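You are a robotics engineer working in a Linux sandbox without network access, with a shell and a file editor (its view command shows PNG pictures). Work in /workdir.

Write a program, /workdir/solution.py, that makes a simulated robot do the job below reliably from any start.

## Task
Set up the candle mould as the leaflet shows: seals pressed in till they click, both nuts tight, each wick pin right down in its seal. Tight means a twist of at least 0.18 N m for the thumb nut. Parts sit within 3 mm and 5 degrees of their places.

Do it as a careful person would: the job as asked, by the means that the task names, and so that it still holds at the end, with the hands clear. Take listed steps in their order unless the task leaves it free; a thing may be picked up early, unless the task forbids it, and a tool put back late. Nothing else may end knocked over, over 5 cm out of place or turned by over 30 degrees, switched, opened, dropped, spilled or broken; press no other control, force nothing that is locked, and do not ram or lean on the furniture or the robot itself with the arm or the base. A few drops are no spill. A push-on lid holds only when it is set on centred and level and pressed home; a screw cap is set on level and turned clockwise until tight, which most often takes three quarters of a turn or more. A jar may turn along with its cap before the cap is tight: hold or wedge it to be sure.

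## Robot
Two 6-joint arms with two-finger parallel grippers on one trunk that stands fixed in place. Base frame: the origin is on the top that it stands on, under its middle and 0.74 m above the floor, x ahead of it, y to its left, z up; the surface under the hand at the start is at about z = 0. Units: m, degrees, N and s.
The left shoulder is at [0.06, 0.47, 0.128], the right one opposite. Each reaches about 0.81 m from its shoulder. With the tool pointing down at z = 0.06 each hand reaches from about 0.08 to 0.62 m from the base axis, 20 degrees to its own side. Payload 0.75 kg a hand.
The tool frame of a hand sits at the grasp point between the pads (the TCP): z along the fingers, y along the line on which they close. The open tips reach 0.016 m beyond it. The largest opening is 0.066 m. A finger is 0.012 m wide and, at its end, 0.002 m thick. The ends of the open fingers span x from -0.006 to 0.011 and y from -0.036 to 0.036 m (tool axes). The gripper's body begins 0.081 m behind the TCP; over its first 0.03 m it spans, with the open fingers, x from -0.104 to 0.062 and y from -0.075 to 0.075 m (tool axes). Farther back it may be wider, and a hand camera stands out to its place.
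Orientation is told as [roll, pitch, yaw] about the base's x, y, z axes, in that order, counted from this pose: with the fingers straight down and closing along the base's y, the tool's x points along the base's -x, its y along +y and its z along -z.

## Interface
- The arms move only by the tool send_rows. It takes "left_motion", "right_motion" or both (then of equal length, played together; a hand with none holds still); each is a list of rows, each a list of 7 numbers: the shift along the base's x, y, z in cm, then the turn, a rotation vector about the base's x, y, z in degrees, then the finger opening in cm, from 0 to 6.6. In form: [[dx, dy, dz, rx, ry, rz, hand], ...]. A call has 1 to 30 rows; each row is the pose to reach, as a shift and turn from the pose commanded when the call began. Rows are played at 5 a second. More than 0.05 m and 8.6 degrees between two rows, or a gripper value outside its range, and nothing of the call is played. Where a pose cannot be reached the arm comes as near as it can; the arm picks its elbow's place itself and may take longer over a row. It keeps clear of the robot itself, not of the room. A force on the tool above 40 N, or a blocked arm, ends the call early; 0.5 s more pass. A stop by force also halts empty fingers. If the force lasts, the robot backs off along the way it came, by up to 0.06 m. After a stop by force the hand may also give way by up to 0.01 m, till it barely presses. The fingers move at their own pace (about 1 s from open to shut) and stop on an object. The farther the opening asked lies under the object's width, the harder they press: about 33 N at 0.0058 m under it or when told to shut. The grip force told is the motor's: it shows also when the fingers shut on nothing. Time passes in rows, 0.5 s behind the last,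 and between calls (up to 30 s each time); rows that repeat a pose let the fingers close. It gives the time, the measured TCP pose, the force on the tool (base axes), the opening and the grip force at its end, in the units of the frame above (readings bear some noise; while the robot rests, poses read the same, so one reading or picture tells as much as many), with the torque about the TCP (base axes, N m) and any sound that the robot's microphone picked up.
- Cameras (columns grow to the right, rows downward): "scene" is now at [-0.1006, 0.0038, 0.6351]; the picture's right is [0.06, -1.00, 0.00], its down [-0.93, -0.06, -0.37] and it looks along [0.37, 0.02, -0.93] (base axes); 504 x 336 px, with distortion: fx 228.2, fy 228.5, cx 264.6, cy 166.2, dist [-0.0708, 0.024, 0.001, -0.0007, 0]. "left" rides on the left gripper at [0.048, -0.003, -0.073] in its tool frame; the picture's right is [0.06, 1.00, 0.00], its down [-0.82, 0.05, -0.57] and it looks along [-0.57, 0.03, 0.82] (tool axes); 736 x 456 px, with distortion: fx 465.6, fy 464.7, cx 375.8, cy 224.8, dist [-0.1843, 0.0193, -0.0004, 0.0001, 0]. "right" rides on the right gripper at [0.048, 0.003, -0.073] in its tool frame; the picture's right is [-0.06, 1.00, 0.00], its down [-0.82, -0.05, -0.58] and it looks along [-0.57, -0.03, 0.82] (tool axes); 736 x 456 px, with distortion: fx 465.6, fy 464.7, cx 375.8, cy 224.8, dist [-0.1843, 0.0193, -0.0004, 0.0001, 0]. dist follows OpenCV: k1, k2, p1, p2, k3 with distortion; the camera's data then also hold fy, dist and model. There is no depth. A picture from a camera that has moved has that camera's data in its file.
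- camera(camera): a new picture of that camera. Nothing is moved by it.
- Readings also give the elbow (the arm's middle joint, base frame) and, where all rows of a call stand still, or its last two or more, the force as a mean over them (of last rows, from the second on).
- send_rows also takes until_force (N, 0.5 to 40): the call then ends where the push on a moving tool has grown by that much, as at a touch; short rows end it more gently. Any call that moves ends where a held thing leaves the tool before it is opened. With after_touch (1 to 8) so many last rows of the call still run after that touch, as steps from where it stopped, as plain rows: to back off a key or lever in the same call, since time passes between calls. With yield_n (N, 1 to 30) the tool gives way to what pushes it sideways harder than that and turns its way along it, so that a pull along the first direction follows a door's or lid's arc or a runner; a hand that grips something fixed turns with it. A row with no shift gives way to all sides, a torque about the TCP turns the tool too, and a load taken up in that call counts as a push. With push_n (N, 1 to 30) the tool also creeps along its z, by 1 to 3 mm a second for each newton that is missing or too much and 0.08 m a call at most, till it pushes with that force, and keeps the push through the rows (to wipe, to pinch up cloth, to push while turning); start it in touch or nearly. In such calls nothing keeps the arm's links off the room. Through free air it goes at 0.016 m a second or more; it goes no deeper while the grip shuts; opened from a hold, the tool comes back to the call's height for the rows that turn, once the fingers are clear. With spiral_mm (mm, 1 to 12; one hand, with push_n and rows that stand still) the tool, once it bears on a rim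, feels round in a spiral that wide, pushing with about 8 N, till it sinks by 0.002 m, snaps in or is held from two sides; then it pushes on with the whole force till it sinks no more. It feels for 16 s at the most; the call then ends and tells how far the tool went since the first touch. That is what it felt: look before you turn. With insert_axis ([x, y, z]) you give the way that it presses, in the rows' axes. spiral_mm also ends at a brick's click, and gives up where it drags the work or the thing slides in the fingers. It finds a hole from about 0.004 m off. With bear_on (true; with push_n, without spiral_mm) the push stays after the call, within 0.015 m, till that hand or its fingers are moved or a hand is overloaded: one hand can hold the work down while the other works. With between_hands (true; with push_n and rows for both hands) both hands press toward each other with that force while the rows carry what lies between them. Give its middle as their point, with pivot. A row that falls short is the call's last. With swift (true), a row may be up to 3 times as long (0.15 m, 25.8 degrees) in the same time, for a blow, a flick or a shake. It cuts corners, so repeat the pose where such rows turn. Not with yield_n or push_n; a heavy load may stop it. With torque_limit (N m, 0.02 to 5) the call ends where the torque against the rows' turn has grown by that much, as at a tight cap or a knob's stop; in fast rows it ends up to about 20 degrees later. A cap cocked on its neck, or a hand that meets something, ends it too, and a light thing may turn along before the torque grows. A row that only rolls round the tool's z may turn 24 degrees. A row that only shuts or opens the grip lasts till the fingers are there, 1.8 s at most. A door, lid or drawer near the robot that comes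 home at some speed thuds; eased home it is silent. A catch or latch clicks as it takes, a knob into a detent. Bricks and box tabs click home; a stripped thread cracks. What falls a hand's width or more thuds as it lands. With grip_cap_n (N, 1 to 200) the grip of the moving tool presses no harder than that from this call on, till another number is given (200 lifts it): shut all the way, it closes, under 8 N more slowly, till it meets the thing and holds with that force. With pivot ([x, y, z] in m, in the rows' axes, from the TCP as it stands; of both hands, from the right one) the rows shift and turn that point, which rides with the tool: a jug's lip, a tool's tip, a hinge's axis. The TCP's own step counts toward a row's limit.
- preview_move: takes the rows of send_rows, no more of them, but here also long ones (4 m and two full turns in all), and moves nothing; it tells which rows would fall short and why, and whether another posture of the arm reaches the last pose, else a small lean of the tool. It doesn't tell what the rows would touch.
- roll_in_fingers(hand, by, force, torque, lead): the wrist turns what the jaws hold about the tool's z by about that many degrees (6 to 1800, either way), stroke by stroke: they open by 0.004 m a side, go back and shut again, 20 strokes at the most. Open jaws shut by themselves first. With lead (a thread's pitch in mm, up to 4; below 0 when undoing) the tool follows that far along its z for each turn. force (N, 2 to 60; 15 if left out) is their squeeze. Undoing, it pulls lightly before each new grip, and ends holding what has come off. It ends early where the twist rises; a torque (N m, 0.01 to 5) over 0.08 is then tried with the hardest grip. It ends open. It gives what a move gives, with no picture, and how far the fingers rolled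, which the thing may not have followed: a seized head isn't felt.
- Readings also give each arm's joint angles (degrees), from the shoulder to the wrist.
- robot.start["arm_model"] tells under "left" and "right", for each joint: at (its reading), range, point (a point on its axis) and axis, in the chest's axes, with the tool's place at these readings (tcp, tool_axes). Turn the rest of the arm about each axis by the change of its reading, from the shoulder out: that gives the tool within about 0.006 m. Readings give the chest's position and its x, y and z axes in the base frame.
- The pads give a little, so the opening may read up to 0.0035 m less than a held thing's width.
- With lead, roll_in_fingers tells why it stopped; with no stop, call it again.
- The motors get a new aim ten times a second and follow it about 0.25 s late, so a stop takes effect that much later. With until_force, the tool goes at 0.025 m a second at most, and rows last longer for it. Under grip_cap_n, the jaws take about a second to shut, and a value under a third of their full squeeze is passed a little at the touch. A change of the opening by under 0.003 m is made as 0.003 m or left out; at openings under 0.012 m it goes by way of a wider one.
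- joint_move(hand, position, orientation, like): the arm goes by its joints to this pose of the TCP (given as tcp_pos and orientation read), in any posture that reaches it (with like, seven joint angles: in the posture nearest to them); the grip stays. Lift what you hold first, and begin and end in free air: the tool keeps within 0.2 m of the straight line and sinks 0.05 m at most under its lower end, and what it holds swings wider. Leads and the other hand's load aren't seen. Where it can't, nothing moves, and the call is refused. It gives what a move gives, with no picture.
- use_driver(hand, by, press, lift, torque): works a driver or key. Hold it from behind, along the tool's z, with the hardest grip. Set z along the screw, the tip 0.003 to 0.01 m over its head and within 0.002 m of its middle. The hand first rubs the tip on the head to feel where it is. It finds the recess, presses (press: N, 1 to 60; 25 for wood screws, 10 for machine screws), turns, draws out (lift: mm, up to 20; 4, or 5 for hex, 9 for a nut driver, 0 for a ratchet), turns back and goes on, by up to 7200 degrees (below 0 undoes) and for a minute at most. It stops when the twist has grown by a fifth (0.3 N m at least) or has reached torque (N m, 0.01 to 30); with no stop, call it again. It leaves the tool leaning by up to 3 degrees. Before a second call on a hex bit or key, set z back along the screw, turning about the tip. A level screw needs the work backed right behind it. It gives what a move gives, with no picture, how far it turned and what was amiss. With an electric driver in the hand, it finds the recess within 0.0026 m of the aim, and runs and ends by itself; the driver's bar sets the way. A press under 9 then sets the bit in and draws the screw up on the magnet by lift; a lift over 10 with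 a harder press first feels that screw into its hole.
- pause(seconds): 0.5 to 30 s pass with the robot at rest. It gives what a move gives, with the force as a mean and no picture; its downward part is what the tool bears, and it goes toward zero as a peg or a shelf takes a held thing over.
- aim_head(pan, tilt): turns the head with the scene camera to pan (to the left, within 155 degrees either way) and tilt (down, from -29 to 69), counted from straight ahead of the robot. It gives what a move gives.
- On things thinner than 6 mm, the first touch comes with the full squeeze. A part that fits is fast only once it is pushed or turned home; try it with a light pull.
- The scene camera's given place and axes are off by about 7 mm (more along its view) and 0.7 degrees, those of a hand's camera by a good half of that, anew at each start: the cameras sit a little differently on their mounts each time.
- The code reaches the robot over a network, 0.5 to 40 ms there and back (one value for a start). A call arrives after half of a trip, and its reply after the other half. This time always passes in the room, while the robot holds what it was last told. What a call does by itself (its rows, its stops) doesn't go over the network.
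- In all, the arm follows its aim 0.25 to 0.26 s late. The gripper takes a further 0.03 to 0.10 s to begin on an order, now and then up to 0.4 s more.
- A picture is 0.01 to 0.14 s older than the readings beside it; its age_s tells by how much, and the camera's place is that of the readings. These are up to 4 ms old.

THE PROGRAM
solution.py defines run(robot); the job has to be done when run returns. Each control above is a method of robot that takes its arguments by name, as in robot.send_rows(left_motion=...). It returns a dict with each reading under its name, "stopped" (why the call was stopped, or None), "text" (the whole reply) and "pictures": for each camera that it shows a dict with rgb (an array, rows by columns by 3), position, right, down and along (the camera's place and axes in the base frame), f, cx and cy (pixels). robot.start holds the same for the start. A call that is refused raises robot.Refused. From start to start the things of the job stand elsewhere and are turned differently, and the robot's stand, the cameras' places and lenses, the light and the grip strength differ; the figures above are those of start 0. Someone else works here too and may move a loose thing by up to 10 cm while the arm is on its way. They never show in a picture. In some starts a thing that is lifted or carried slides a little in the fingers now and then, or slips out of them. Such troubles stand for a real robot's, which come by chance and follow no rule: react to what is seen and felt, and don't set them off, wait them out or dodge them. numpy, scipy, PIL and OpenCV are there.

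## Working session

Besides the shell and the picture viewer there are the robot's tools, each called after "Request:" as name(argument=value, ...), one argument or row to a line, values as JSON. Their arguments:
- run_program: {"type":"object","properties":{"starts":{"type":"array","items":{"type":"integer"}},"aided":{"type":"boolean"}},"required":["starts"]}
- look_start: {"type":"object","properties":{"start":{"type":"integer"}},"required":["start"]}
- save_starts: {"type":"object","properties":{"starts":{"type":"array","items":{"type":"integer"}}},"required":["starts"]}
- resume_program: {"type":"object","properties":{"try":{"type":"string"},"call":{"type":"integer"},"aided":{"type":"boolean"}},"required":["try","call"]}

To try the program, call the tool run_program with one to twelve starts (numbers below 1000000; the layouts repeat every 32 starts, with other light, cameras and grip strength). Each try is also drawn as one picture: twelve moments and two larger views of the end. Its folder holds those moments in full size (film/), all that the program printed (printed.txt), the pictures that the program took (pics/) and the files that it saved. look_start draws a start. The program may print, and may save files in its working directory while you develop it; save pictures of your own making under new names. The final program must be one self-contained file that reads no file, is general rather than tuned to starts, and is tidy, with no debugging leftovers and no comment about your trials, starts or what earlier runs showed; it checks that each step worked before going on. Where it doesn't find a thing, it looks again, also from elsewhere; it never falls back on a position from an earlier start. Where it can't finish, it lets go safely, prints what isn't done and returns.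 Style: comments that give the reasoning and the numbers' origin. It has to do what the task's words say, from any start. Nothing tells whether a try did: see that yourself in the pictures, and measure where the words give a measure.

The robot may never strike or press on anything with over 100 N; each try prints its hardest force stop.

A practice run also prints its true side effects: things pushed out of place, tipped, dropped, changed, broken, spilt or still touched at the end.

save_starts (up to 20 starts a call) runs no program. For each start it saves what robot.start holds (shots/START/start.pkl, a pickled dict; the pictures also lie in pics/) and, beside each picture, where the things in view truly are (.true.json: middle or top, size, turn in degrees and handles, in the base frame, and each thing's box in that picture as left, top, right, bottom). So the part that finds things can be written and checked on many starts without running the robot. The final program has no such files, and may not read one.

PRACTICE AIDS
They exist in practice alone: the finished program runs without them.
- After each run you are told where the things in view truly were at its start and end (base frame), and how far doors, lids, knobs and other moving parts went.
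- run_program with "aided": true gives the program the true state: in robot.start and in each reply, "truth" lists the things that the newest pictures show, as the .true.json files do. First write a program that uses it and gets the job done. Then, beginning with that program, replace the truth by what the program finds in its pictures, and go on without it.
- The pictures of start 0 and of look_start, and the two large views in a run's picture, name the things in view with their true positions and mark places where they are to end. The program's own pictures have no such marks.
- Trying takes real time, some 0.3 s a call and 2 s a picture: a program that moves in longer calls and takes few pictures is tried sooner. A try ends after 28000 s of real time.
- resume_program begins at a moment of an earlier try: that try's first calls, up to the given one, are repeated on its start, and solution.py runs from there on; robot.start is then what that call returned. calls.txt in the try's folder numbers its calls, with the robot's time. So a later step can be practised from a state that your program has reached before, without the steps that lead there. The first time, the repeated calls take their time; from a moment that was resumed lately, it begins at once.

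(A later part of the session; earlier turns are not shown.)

```bash
cd /workdir && ls && wc -l src/*.py && cat build.py && cat src/m1_math.py src/m2_shapes.py
```

```text
build.py
dev
mont.py
pics
runs
sheet.py
shots
solution.py
src
src_old1
src_old2
src_old3
start0
v
  173 src/m1_math.py
  286 src/m2_shapes.py
  232 src/m3_arm.py
   85 src/m4_plan.py
  310 src/m5_see.py
  110 src/m6_eyes.py
  118 src/m7_search.py
  285 src/m8_bench.py
  416 src/m9_job.py
 2015 total
import sys,glob,re
src='\n\n'.join(open(f).read() for f in sorted(glob.glob('/workdir/src/m*.py')))
if sys.argv[1]=='final':
    src='\n'.join(l for l in src.split('\n') if not l.endswith('# DEV'))
else:
    src='import os\nos.environ["OPENBLAS_NUM_THREADS"]="1"\n'+src+'\nmain=globals().get("run")\n'+open('/workdir/dev/devtail.py').read()+''.join(open('/workdir/dev/'+f).read() for f in sys.argv[2:])
open('/workdir/solution.py','w').write(src); compile(src,'solution.py','exec'); print(len(src.split('\n')),'lines')
import copy
import heapq
import itertools

import cv2
import numpy as np
from scipy.linalg import block_diag
from scipy.spatial import ConvexHull
from scipy.spatial.transform import Rotation

MM = 1e-3
DEG = np.pi / 180
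UP = np.array([0, 0, 1.0])
NOTE = lambda *a: None  # DEV


class Trouble(Exception):
    """A step did not work; the caller may try it again."""


# ---------------------------------------------------------------------------
# Poses: 4 x 4 matrices, metres and radians
# ---------------------------------------------------------------------------

def pose(R=np.eye(3), p=(0, 0, 0)):
    M = np.eye(4)
    M[:3, :3], M[:3, 3] = R, p
    return M


def inverse(M):
    return pose(M[:3, :3].T, -M[:3, :3].T @ M[:3, 3])


def turn(w):
    return cv2.Rodrigues(np.asarray(w, float))[0]


def turn_of(R):
    return Rotation.from_matrix(R).as_rotvec()


def twist(x):
    return pose(turn(x[3:6]), x[:3])


def untwist(M):
    return np.r_[M[:3, 3], turn_of(M[:3, :3])]


def about_x(a):
    c, s = np.cos(a), np.sin(a)
    return np.array([[1, 0, 0], [0, c, -s], [0, s, c]])


def about_y(a):
    c, s = np.cos(a), np.sin(a)
    return np.array([[c, 0, s], [0, 1, 0], [-s, 0, c]])


def about_z(a):
    c, s = np.cos(a), np.sin(a)
    return np.array([[c, -s, 0], [s, c, 0], [0, 0, 1]])


def apply(M, P):
    return np.asarray(P) @ M[:3, :3].T + M[:3, 3]


def shifted(M, d):
    return pose(M[:3, :3], M[:3, 3] + d)


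def raised(M, h):
    return shifted(M, (0, 0, h))


def nudged(M, x):
    """M shifted by x[:3] and turned by x[3:] about its own origin, both in the outer axes."""
    return pose(turn(x[3:6]) @ M[:3, :3], M[:3, 3] + x[:3])


def gap(M, goal):
    """The nudge that takes M to goal."""
    return np.r_[goal[:3, 3] - M[:3, 3], turn_of(goal[:3, :3] @ M[:3, :3].T)]


def upright(x, y, yaw=0.0, z=0.0):
    return pose(about_z(yaw), (x, y, z))


def yaw_of(M):
    return np.arctan2(M[1, 0], M[0, 0])


def tilt_of(M):
    return np.arccos(np.clip(M[2, 2], -1, 1))


def norm(v):
    return float(np.linalg.norm(v))


def wrap(a):
    return (a + np.pi) % (2 * np.pi) - np.pi


# ---------------------------------------------------------------------------
# Arm geometry, read off robot.start["arm_model"]
# ---------------------------------------------------------------------------

FINGERS_DOWN = np.diag([-1.0, 1.0, -1.0])
SHOULDER = {"left": np.array([0.06, 0.47, 0.128]), "right": np.array([0.06, -0.47, 0.128])}
UPPER_ARM = np.array([0.05955, 0, 0.3])
FOREARM, HAND = 0.3, 0.1997
# The joints turn about z, y, y, z, y, z. These are the left arm's ranges as planned with; the
# right arm's mirror them. preview_move refuses the waist beyond 77 degrees inward and 64
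# outward. The elbow is kept from straightening and the wrist bent one way, off their
# singular poses.
JOINT_RANGE = np.array([(-75.5, 62), (-62, 66), (33, 157), (-125, 125), (16, 120), (-167, 167)]) * DEG


def skeleton(shoulder, q):
    """Points on the six joint axes, the axes, and the tool pose, given the shoulder's pose."""
    R, p, points, axes = shoulder[:3, :3], shoulder[:3, 3], [], []
    for j, link in enumerate([None, None, UPPER_ARM, None, (0, 0, FOREARM), None]):
        if link is not None:
            p = p + R @ link
        roll = j in (0, 3, 5)
        points.append(p)
        axes.append(R[:, 2 if roll else 1])
        R = R @ (about_z if roll else about_y)(q[j])
    return np.array(points), np.array(axes), pose(R, p + HAND * R[:, 2])


def forward(shoulder, q):
    return skeleton(shoulder, q)[2]


def jacobian(shoulder, q, at=None):
    points, axes, tool = skeleton(shoulder, q)
    at = tool[:3, 3] if at is None else at
    return np.hstack([np.cross(axes, at - points), axes]).T


def joints_for(shoulder, M):
    """The elbow-up, wrist-bent joint angles for a tool pose; None beyond the arm's length."""
    M = inverse(shoulder) @ M
    d = M[:3, 3] - HAND * M[:3, 2]
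    upper, crook = norm(UPPER_ARM), np.arctan2(UPPER_ARM[0], UPPER_ARM[2])
    c = (d @ d - upper ** 2 - FOREARM ** 2) / (2 * upper * FOREARM)
    if abs(c) > 1:
        return None
    bend = np.arccos(c)
    waist = np.arctan2(d[1], d[0])
    lift = (np.arctan2(np.hypot(d[0], d[1]), d[2]) - crook
            - np.arctan2(FOREARM * np.sin(bend), upper + FOREARM * c))
    elbow = bend + crook
    W = (about_z(waist) @ about_y(lift + elbow)).T @ M[:3, :3]
    return np.array([waist, lift, elbow, np.arctan2(W[1, 2], W[0, 2]),
                     np.arccos(np.clip(W[2, 2], -1, 1)), np.arctan2(W[2, 1], -W[2, 0])])


def leeway(hand, q):
    """How far each joint is from the nearer end of its range."""
    q = q if hand == "left" else q * (-1, 1, 1, -1, 1, -1)
    return np.minimum(q - JOINT_RANGE[:, 0], JOINT_RANGE[:, 1] - q)


def leaning(azimuth, lean):
    """Tool axes with the fingers closing level. The camera looks toward azimuth; a positive
    lean swings the fingers that way (camera below), a negative one back (camera on top)."""
    return about_z(azimuth) @ about_y(-lean) @ FINGERS_DOWN
# ---------------------------------------------------------------------------
# The kit. Sizes were measured in close-up pictures. A part's frame has its origin
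# in the middle of its underside, z up, and x from the small mould to the large one.
# ---------------------------------------------------------------------------

SIZES = ("small", "medium", "large")
SOCKET_X = np.array([-56.1, -7.1, 50]) * MM
TUBE_R = np.array([16, 20, 24]) * MM
POST_X, POST_R, POST_TOP = 98 * MM, 4 * MM, 152 * MM
BASE_TOP = 20 * MM
FLANGE = 15 * MM
# Height of each part's underside in the finished mould.
SEAT_Z = {"seal": 15 * MM, "tube": 31 * MM, "pan": 101 * MM, "bridge": 123 * MM,
          "nut": 139 * MM, "pin": 26 * MM}


class Cylinder:
    def __init__(self, r, z0, z1, x=0.0):
        self.r, self.z0, self.z1, self.x = r, z0, z1, x

    def ring(self, r, z, n):
        a = np.arange(n) * 2 * np.pi / n
        return np.c_[self.x + r * np.cos(a), r * np.sin(a), np.full(n, z)]

    def corners(self):
        return np.vstack([self.ring(self.r, z, 12) for z in (self.z0, self.z1)])

    def loop(self):
        """Points round the side, seen from above, and their outward normals."""
        P = self.ring(self.r, 0, int(self.r / (0.5 * MM)) + 8)
        return P, (P - (self.x, 0, 0)) / self.r

    def balls(self, step):
        """Rows of x, y, z, radius that cover the surface; a rod is a string of beads."""
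        if self.r < 5 * MM:
            z = np.arange(self.z1 - self.r / 2, self.z0, -4 * MM)
            return np.c_[np.full(len(z), self.x), 0 * z, z, np.full(len(z), self.r)]
        rings = [(self.r, z) for z in np.arange(self.z1, self.z0, -step)]
        rings += [(r, self.z1) for r in np.arange(self.r - step, 0, -step)]
        P = np.vstack([self.ring(r, z, int(2 * np.pi * r / step) + 3) for r, z in rings])
        return np.c_[P, np.zeros(len(P))]

    def contains(self, P, grow):
        return ((np.hypot(P[:, 0] - self.x, P[:, 1]) < self.r + grow)
                & (P[:, 2] > self.z0 - grow) & (P[:, 2] < self.z1 + grow))

    def hides(self, P, eye, grow):
        """Which sight lines from the points P to the eye pass through the solid."""
        d, o = eye - P + 1e-12, P[:, :2] - (self.x, 0)
        a, b = (d[:, :2] ** 2).sum(1), (o * d[:, :2]).sum(1)
        disc = b * b - a * ((o * o).sum(1) - (self.r + grow) ** 2)
        root = np.sqrt(np.maximum(disc, 0))
        ta, tb = (self.z0 - grow - P[:, 2]) / d[:, 2], (self.z1 + grow - P[:, 2]) / d[:, 2]
        enter = np.maximum(np.maximum((-b - root) / a, np.minimum(ta, tb)), 0)
        leave = np.minimum(np.minimum((-b + root) / a, np.maximum(ta, tb)), 1)
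        return (disc > 0) & (leave > enter)


class Box:
    def __init__(self, x, y, z, corner=1.5):
        """Ranges in millimetres, and how far the upright edges are rounded."""
        self.lo, self.hi = np.array([x, y, z], float).T * MM
        self.z0, self.z1, self.corner = self.lo[2], self.hi[2], corner * MM

    def loop(self):
        P, out = [], []
        for along, across in ((0, 1), (1, 0)):
            a, b = self.lo[along] + self.corner, self.hi[along] - self.corner
            t = np.linspace(a, b, min(int((b - a) / (3 * MM)) + 3, 36))
            for level, sign in ((self.lo[across], -1), (self.hi[across], 1)):
                P.append(np.outer(t, np.eye(3)[along]) + level * np.eye(3)[across])
                out.append(np.tile(sign * np.eye(3)[across], (len(t), 1)))
        return np.vstack(P), np.vstack(out)

    def corners(self):
        return np.array(list(itertools.product(*zip(self.lo, self.hi))))

    def balls(self, step):
        axes = [np.linspace(a, b, int((b - a) / step) + 2) for a, b in zip(self.lo, self.hi)]
        P = np.array(list(itertools.product(*axes)))
        P = P[((P[:, :2] == self.lo[:2]).any(1) | (P == self.hi).any(1))]
        return np.c_[P, np.zeros(len(P))]

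    def contains(self, P, grow):
        return ((P > self.lo - grow) & (P < self.hi + grow)).all(1)

    def hides(self, P, eye, grow):
        d = eye - P + 1e-12
        ta, tb = (self.lo - grow - P) / d, (self.hi + grow - P) / d
        return np.minimum(np.maximum(ta, tb).min(1), 1) > np.maximum(np.minimum(ta, tb).max(1), 0)


def solids_of(kind, r):
    if kind == "seal":
        return [Cylinder(r + 1 * MM, 0, FLANGE), Cylinder(r - 2.3 * MM, FLANGE, 27 * MM)]
    if kind == "tube":
        return [Cylinder(r, 0, 75 * MM)]
    if kind == "base":
        return [Box((-115, 115), (-40, 40), (0, BASE_TOP / MM), 8)] + [
            Cylinder(POST_R, BASE_TOP, POST_TOP, s * POST_X) for s in (-1, 1)]
    return {"pan": [Box((-111, 111), (-29, 29), (0, 22))],
            "bridge": [Box((-110.8, 110.8), (-9, 9), (0, 16))],
            "nut": [Cylinder(14 * MM, 0, 16 * MM)],
            "pin": [Cylinder(1.5 * MM, 0, 113 * MM), Cylinder(7 * MM, 113 * MM, 133 * MM)],
            "block": [Box((-68, 68), (-15, 15), (0, 38))],
            # The leaflet with its prop; its frame leans with it, in the middle of its lower edge.
            "leaflet": [Box((-212, 212), (0, 165), (0, 308))]}[kind]


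def hidden(P, eye, parts, grow=1.5 * MM):
    """Which of the points P the parts hide from the eye."""
    gone = np.zeros(len(P), bool)
    for part in parts:
        back = inverse(part.pose)
        for solid in part.solids:
            gone[~gone] = solid.hides(apply(back, P[~gone]), apply(back, eye), grow)
    return gone


def planes_of(points):
    return np.unique(np.round(ConvexHull(points).equations, 6), axis=0)


class Part:
    def __init__(self, kind, size=None, at=None):
        self.kind, self.size, self.pose = kind, size, at
        self.r = TUBE_R[size] if kind in ("seal", "tube") else None
        self.name = f"{SIZES[size]} {kind}" if self.r else kind
        self.round = kind in ("seal", "tube", "nut", "pin")
        self.solids = solids_of(kind, self.r)
        self.balls = np.vstack([s.balls((18 if kind == "leaflet" else 7) * MM) for s in self.solids])
        self.corners = np.vstack([s.corners() for s in self.solids])
        self.height = self.corners[:, 2].max()
        self.placed = self.held = False
        self.squash = 1.0

    def middle(self):
        return apply(self.pose, (0, 0, self.height / 2))


# ---------------------------------------------------------------------------
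# Clearance
# ---------------------------------------------------------------------------

# The gripper as convex pieces in the tool frame, drawn round it in pictures that the other
# hand took. A finger is given for the +y side, with y counted from its pad.
def finger_piece(*levels):
    return MM * np.array([(x, y, z) for xs, ys, z in levels for x in xs for y in ys], float)


FINGER_TIP = finger_piece(((-4, 9), (0, 3), 16), ((-6, 10), (6,), 9), ((-15, 16), (0, 13), -8))
FINGER = finger_piece(((-15, 16), (0, 13), -8), ((-29, 29), (3,), -41), ((-20, 20), (26,), -37),
                      ((-29, 29), (4, 26), -68))
GRIPPER_BODY = [Box((-28, 22), (-75, 75), (-96, -68)).corners(),       # rail
                Box((-40, 22), (-25, 25), (-190, -96)).corners(),      # motors
                Box((22, 62), (-11, 11), (-92, -70)).corners(),        # hand camera
                Box((-104, -40), (-23, 23), (-137, -90)).corners()]    # bracket opposite
OPEN = 66 * MM
AMPLE = 40 * MM
# On its way the arm strays from the planned path by up to a centimetre.
MARGIN = 18 * MM


class Body:
    """What rides on the wrist: the gripper at some opening and perhaps a held part."""
    cache = {}

    def __init__(self, opening, held=None, grasp=None):
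        key = round(opening / MM)
        if key not in self.cache:
            pieces = [(piece + (0, key * MM / 2, 0)) * (1, side, 1)
                      for piece in (FINGER_TIP, FINGER) for side in (1, -1)] + GRIPPER_BODY
            self.cache[key] = pieces, [planes_of(p) for p in pieces]
        pieces, planes = self.cache[key]
        if held is not None:
            load = [apply(inverse(grasp), s.corners()) for s in held.solids]
            pieces, planes = pieces + load, planes + [planes_of(p) for p in load]
        self.corners, self.planes = np.vstack(pieces), np.vstack(planes).astype(np.float32)
        self.starts = np.cumsum([0] + [len(p) for p in planes[:-1]])
        self.lo, self.hi = self.corners.min(0) - AMPLE, self.corners.max(0) + AMPLE


class Room:
    """The table and everything on it, as a cloud of small balls."""

    def __init__(self, parts, extra=(), floor=0.0):
        """Everything below `floor` counts as solid."""
        self.floor = floor
        clouds = [np.c_[apply(p.pose, p.balls[:, :3]), p.balls[:, 3]] for p in parts]
        # The robot's own camera pole and arm bases. The controller refuses poses near them,
        # so they are drawn generously.
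        z = np.arange(0, 0.7, 0.015)
        clouds.append(np.c_[-0.02 - 0.1 * z, 0 * z, z, np.where(z < 0.03, 0.06, 0.045)])
        for shoulder in SHOULDER.values():
            foot = Cylinder(0.11, 0, 0.025).balls(0.015)
            clouds += [foot + (*shoulder[:2], 0, 0.005), [(*shoulder[:2], 0.06, 0.075)]]
        balls = np.vstack(clouds + list(extra))
        self.centres, self.radii = balls[:, :3].T.astype(np.float32), balls[:, 3].astype(np.float32)
        self.tall = balls[balls[:, 2] + balls[:, 3] > 0.07][::2]

    def clearance(self, arm, q, body):
        """Smallest gap between the arm and the room, counted up to AMPLE."""
        points, _, tool = skeleton(arm.shoulder, q)
        least = min(AMPLE, apply(tool, body.corners)[:, 2].min() - self.floor)
        back = inverse(tool).astype(np.float32)
        local = back[:3, :3] @ self.centres + back[:3, 3:]
        near = ((local + self.radii > body.lo[:, None]) & (local - self.radii < body.hi[:, None])).all(0)
        if near.any():
            d = body.planes[:, :3] @ local[:, near] + body.planes[:, 3:]
            d = np.min([piece.max(0) for piece in np.split(d, body.starts[1:])], axis=0)
            least = min(least, (d - self.radii[near]).min())
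        # The forearm, as a capsule of 4 cm from elbow to wrist.
        elbow, along = points[2], points[4] - points[2]
        rel = self.tall[:, :3] - elbow
        rel -= np.clip(rel @ along / (along @ along), 0, 1)[:, None] * along
        return float(min(least, (np.sqrt((rel * rel).sum(1)) - self.tall[:, 3]).min() - 0.04))

    def passable(self, arm, a, b, body, margin):
        """Whether the straight way in joint space keeps the margin. Each step is no longer
        than the gap just found allows."""
        sweep = np.abs(b - a) @ (0.7, 0.7, 0.55, 0.3, 0.3, 0.14) + 1e-9
        s = 0.0
        while s < 1:
            free = self.clearance(arm, a + s * (b - a), body)
            if free < margin:
                return False
            s += max(free - margin / 2, 3 * MM) / sweep
        return True

    def way_up(self, arm, q, body):
        """Joint angles a centimetre apart, from q straight up to where the arm is clear."""
        path, gaps, tool = [q], [self.clearance(arm, q, body)], arm.tool(q)
        while gaps[-1] < MARGIN and len(path) < 16:
            q = arm.reach(raised(tool, 0.01 * len(path)))
            if q is None or np.abs(q - path[-1]).max() > 0.3:
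                break
            path.append(q)
            gaps.append(self.clearance(arm, q, body))
        return path[:np.argmax(np.array(gaps) - 0.2 * MM * np.arange(len(gaps))) + 1]

    def has_space(self, part, at):
        """Whether the part would stand 3 cm from everything else, seen from above."""
        local = np.abs(apply(inverse(at), self.centres.T)[:, :2]) - np.abs(part.corners[:, :2]).max(0)
        return (local.max(1) - self.radii).min() > 0.03

    def route(self, arm, start, goal, body, margin=MARGIN):
        """Joint waypoints from start to goal: the shortest way over a small road map of poses
        above and behind both ends. Ends that are themselves tight are left and entered with
        a margin to match."""
        nodes = [start, goal]
        for q in (start, goal):
            M = arm.tool(q)
            inward = arm.shoulder[:3, 3] - M[:3, 3]
            inward = np.r_[inward[:2], 0] / norm(inward[:2])
            for up, back in itertools.product((0.03, 0.07, 0.13, 0.2), (0, 0.05, 0.12)):
                for way in (inward, np.array([-1.0, 0, 0]))[:2 if back else 1]:
                    nodes.append(arm.reach(shifted(M, way * back + (0, 0, up))))
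            # Leaning the whole arm back lifts the hand even where going straight up is out of range.
            nodes += [q - (0, back * DEG, 0, 0, 0, 0) for back in (5, 12, 22) if q[1] > (back - 55) * DEG]
            for roll in (q[5], (start[5] + goal[5]) / 2):
                nodes.append(np.r_[q[0], np.array([-20, 90, 0, 100]) * DEG, roll])
        nodes = [q for q in nodes if q is not None]
        free = [self.clearance(arm, q, body) for q in nodes]
        places = [arm.tool(q)[:3, 3] for q in nodes]
        queue, reached = [(0.0, 0.0, [0])], set()
        length = lambda i, j: norm(places[i] - places[j]) + 0.05 * np.abs(nodes[i] - nodes[j]).max()
        while queue:
            _, cost, path = heapq.heappop(queue)
            j = path[-1]
            if j in reached:
                continue
            if len(path) > 1:
                i = path[-2]
                need = min(margin, min(free[i], free[j]) - 2 * MM)
                if need < margin - 2 * MM and length(i, j) > 0.15:
                    continue
                if not self.passable(arm, nodes[i], nodes[j], body, need):
                    continue
            if j == 1:
                return [nodes[k] for k in path]
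            reached.add(j)
            for k in range(1, len(nodes)):
                if k not in reached and (k == 1 or free[k] > margin):
                    step = cost + length(j, k) + 0.02
                    heapq.heappush(queue, (step + length(k, 1), step, path + [k]))
        return None
```

```bash
cd /workdir && cat src/m3_arm.py
```

```text
# ---------------------------------------------------------------------------
# Moving an arm
# ---------------------------------------------------------------------------

# Joint stiffness in N m per radian, from the torque read against the lag while pressing.
STIFFNESS = np.array([80, 240, 240, 60, 80, 25])


def dead_band(shoulder, q):
    """How far a joint's aim has to lie from the joint before it moves down (row 0) or up
    (row 1). The band's middle and width grow with the weight on the joint; the factors
    (degrees, degrees per N m) were fitted to slow steps all over the workspace."""
    points, axes, tool = skeleton(shoulder, q)
    masses = [(1, 0.79, (points[1] + 2 * points[2]) / 3),
              (2, 0.73, points[2] + 0.62 * (points[4] - points[2])),
              (4, 0.72, apply(tool, (-0.007, 0, -0.104)))]
    load = sum((np.arange(6) <= last) * (axes * np.cross(centre - points, (0, 0, -9.81 * mass))).sum(1)
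               for last, mass, centre in masses)
    middle = -load * (0, 0.145, 0.135, 0.65, 0.25, 0)
    half = (0.14, 0.19, 0.08, 0.1, 0.16, 0.1) + np.abs(load) * (0, 0.087, 0.09, 0, 0, 0)
    return np.array([middle - half, middle + half]) * DEG


class Arm:
    """All poses and joint angles here are true ones: readings plus the offsets found by
    calibration. Only `aim`, the pose last commanded, is in the controller's terms."""

    def __init__(self, link, hand):
        self.link, self.hand = link, hand
        self.nominal = self.shoulder = pose(p=SHOULDER[hand])
        self.offset = np.zeros(6)
        self.learnt = np.zeros((2, 6))
        self.opening = OPEN
        self.aim = None
        self.mount = self.mount_by_fingers = self.mount_information = None
        # The part in the fingers, the grip it was taken with, and the tool's pose in its frame.
        self.load = self.grip = self.grasp = None

    def body(self):
        if self.load:
            return Body(self.grip.width, self.load, self.grasp)
        return Body(max(self.opening, self.read("opening")))

    def read(self, name):
        return self.link.latest[f"{self.hand}_{name}"]

    def q_read(self):
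        R = Rotation.from_euler("xyz", self.read("orientation"), degrees=True).as_matrix()
        return joints_for(self.nominal, pose(R @ FINGERS_DOWN, self.read("tcp_pos")))

    def q(self):
        return self.q_read() + self.offset

    def tool(self, q=None):
        return forward(self.shoulder, self.q() if q is None else q)

    def reach(self, M):
        """Joint angles for a tool pose, or None if they are out of range."""
        q = joints_for(self.shoulder, M)
        return q if q is not None and leeway(self.hand, q - self.offset).min() > 0 else None

    def band(self, q):
        return dead_band(self.shoulder, q) + self.learnt

    def take_charge(self, q=None):
        """Rows count from the commanded pose, which no reading tells. A joint move sets it."""
        q = self.q() if q is None else q
        aim = q - self.offset + self.band(q).mean(0)
        M = forward(self.nominal, aim)
        angles = Rotation.from_matrix(M[:3, :3] @ FINGERS_DOWN).as_euler("xyz", degrees=True)
        self.link.call("joint_move", hand=self.hand, position=M[:3, 3].tolist(),
                       orientation=angles.tolist())
        self.aim = aim

    def rows(self, start, aims):
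        shifts = [gap(forward(self.nominal, start), forward(self.nominal, a)) for a in aims]
        return {f"{self.hand}_motion": [[*(s[:3] * 100).tolist(), *(s[3:] / DEG).tolist(), self.opening * 100]
                                        for s in shifts]}

    def allows(self, q):
        """Asks the controller whether it would let the arm come down to q."""
        start, goal = self.q_read(), q - self.offset
        above = np.r_[goal[0], np.array([-10, 90, 0, 100]) * DEG, goal[5]]
        aims = [*np.linspace(start, above, 6)[1:], *np.linspace(above, goal, 5)[1:]]
        reply = self.link.call("preview_move", **self.rows(start if self.aim is None else self.aim, aims))
        short_rows = reply.get(f"{self.hand} hand would fall short", "").split("(")[0]
        return str(len(aims)) not in short_rows

    def play(self, aims, **options):
        """Sends joint aims as rows. Returns False if the robot did not get through them."""
        if self.aim is None:
            # The last call was cut short, which leaves the command about where the arm is.
            start = self.q_read()
        else:
            start = self.aim
        # send_rows refuses steps over 5 cm or 8.6 degrees (24 for a pure roll); those are split.
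        steps = []
        for a, b in zip([start] + aims, aims):
            d = gap(forward(self.nominal, a), forward(self.nominal, b))
            widest = 23 * DEG if np.allclose(a[:5], b[:5]) else 8 * DEG
            n = int(max(norm(d[:3]) / 0.047, norm(d[3:]) / widest)) + 1
            steps += [a + (b - a) * k / n for k in range(1, n + 1)]
        # Twenty rows turn less than half a circle, so their rotation vectors do not wrap.
        for k in range(0, len(steps), 20):
            reply = self.link.call("send_rows", **self.rows(start, steps[k:k + 20]), **options)
            if reply["stopped"] or any("out of reach" in key for key in reply):
                self.aim = None
                return False
            start = steps[k:k + 20][-1]
        if self.aim is not None:
            self.aim = start
        return True

    def lag(self):
        return self.band(self.q()).mean(0) if self.aim is None else self.aim - self.q_read()

    def follow(self, path, push=None, hold=1, **options):
        """Goes through the joint angles in path, one a row. Each joint's aim leads it by the
        edge of its dead band. push holds a joint torque for each row, made by aiming beyond."""
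        before = here = self.q()
        low, high = self.band(here)
        lag = np.clip(self.lag(), low, high)
        heading, aims = np.zeros(6), []
        for k, q in enumerate(path):
            moving = np.abs(q - here) > 0.03 * DEG
            heading = np.where(moving, np.sign(q - here), heading)
            here = np.where(moving, q, here)
            spring = 0 if push is None else push[k] / STIFFNESS
            side = np.where(np.abs(spring) > 0.05 * DEG, np.sign(spring), heading)
            low, high = self.band(q)
            aims.append(q - self.offset + spring + np.where(side > 0, high, np.where(side < 0, low, lag)))
        done = self.play(aims + aims[-1:] * hold, **options)
        self.link.note("follow", self.hand, before, np.array(path), heading, self.q(), self.lag(), self.learnt.copy(), push is None)  # DEV
        return done, heading * (np.abs(self.q() - before) > 0.02 * DEG)

    def move(self, path):
        """follow in free air, where what is left of the lag tells the dead band's edge."""
        done, heading = self.follow(path)
        if not done:
            raise Trouble(f"the {self.hand} arm was stopped")
        if self.aim is None:
            self.take_charge(path[-1])
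            return
        miss = self.lag() - self.band(self.q())
        for row, way in enumerate((-1, 1)):
            self.learnt[row] += 0.25 * np.clip(miss[row], -DEG, DEG) * (heading == way)

    def spaced(self, corners):
        """Rows along a polyline in joint space, easing in and out at each corner. A row is
        4 cm or 7 degrees, just within the limits of send_rows."""
        path = []
        for a, b in zip(corners, corners[1:]):
            s = np.linspace(0, 1, 25)
            poses = [self.tool(a + t * (b - a)) for t in s]
            steps = [gap(m, n) for m, n in zip(poses, poses[1:])]
            cost = np.cumsum([0] + [max(norm(d[:3]) / 0.04, norm(d[3:]) / (7 * DEG), 1e-9) for d in steps])
            n = int(np.ceil(cost[-1])) + 1
            rate = np.minimum(np.minimum(np.arange(n) + 1, n - np.arange(n)) / 2, 1)
            path += [a + t * (b - a) for t in np.interp(np.cumsum(rate) / rate.sum() * cost[-1], cost, s)]
        return path

    def line(self, goal, step, start=None):
        """Joint angles along the straight way to a tool pose, `step` metres apart."""
        start = self.tool() if start is None else start
        d = gap(start, goal)
        n = int(max(norm(d[:3]) / step, norm(d[3:]) / (5 * DEG))) + 1
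        path = [joints_for(self.shoulder, nudged(start, d * k / n)) for k in range(1, n + 1)]
        if any(q is None for q in path):
            raise Trouble(f"out of the {self.hand} arm's reach")
        return path

    def glide(self, goal, step=10 * MM):
        self.move(self.line(goal, step))

    def settle(self, goal, spot, within=0.5 * MM, lever=0.04, tries=8):
        """Brings a spot, given in the tool frame, to where it is at the goal pose. Height
        matters less and a turn counts as at the end of the lever, so that the last millimetre
        is left to the joints that have little friction."""
        for k in range(tries + 1):
            q, now = self.q(), self.tool()
            at = apply(now, spot)
            miss = np.r_[apply(goal, spot) - at, gap(now, goal)[3:]]
            if k == tries or max(norm(miss[:2]), abs(miss[2]) / 2.5, norm(miss[3:]) * lever) < within:
                self.link.note("settle", self.hand, k, miss)  # DEV
                return
            weight = np.array([1, 1, 0.5, lever, lever, lever])
            J = jacobian(self.shoulder, q, at) * weight[:, None]
            dislike = np.diag(np.array([0.02, 0.08, 0.04, 0.02, 0.005, 0.005]) ** 2) * (norm(miss[:3]) < 3 * MM)
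            self.move([q + np.linalg.solve(J.T @ J + dislike + 1e-8 * np.eye(6), J.T @ (miss * weight))])

    def press(self, goal, force, step=2 * MM, hold=2):
        """Goes straight to goal and there builds up a force (a vector, N) by aiming beyond it
        as far as the soft joints yield under that force, so that it has no sideways part."""
        path = self.line(goal, step)
        torque = jacobian(self.shoulder, path[-1])[:3].T @ force
        ramp = int(norm(force) / 4) + 1
        push = [0 * torque] * len(path) + [torque * k / ramp for k in range(1, ramp + 1)]
        return self.follow(path + path[-1:] * ramp, push, hold)[0]

    def roll(self, angle, **options):
        """Turns the last joint alone, clockwise as the hand looks if positive, in calls of less
        than half a circle. Returns False if the turn was stopped."""
        pieces = int(abs(angle) / (160 * DEG)) + 1
        for _ in range(pieces):
            if not self.play([self.aim + (0, 0, 0, 0, 0, angle / pieces)] * 2, **options):
                self.aim = self.q_read()
                return False
        return True

    def set_fingers(self, opening, **options):
        self.opening = float(np.clip(opening, 0, OPEN))
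        aim = self.q_read() if self.aim is None else self.aim
        self.play([aim] * 2, **options)


class Link:
    """The robot, with the newest readings kept at hand."""

    def __init__(self, robot):
        self.robot, self.latest, self.sounds = robot, robot.start, []
        self.note = getattr(robot, "note", lambda *a: None)  # DEV

    def call(self, name, **arguments):
        try:
            reply = getattr(self.robot, name)(**arguments)
        except self.robot.Refused as refusal:
            raise Trouble(f"{name} was refused: {refusal}") from refusal
        if "left_tcp_pos" in reply:
            self.latest = reply
        if reply.get("heard"):
            self.sounds.append(reply["heard"])
        return reply
```

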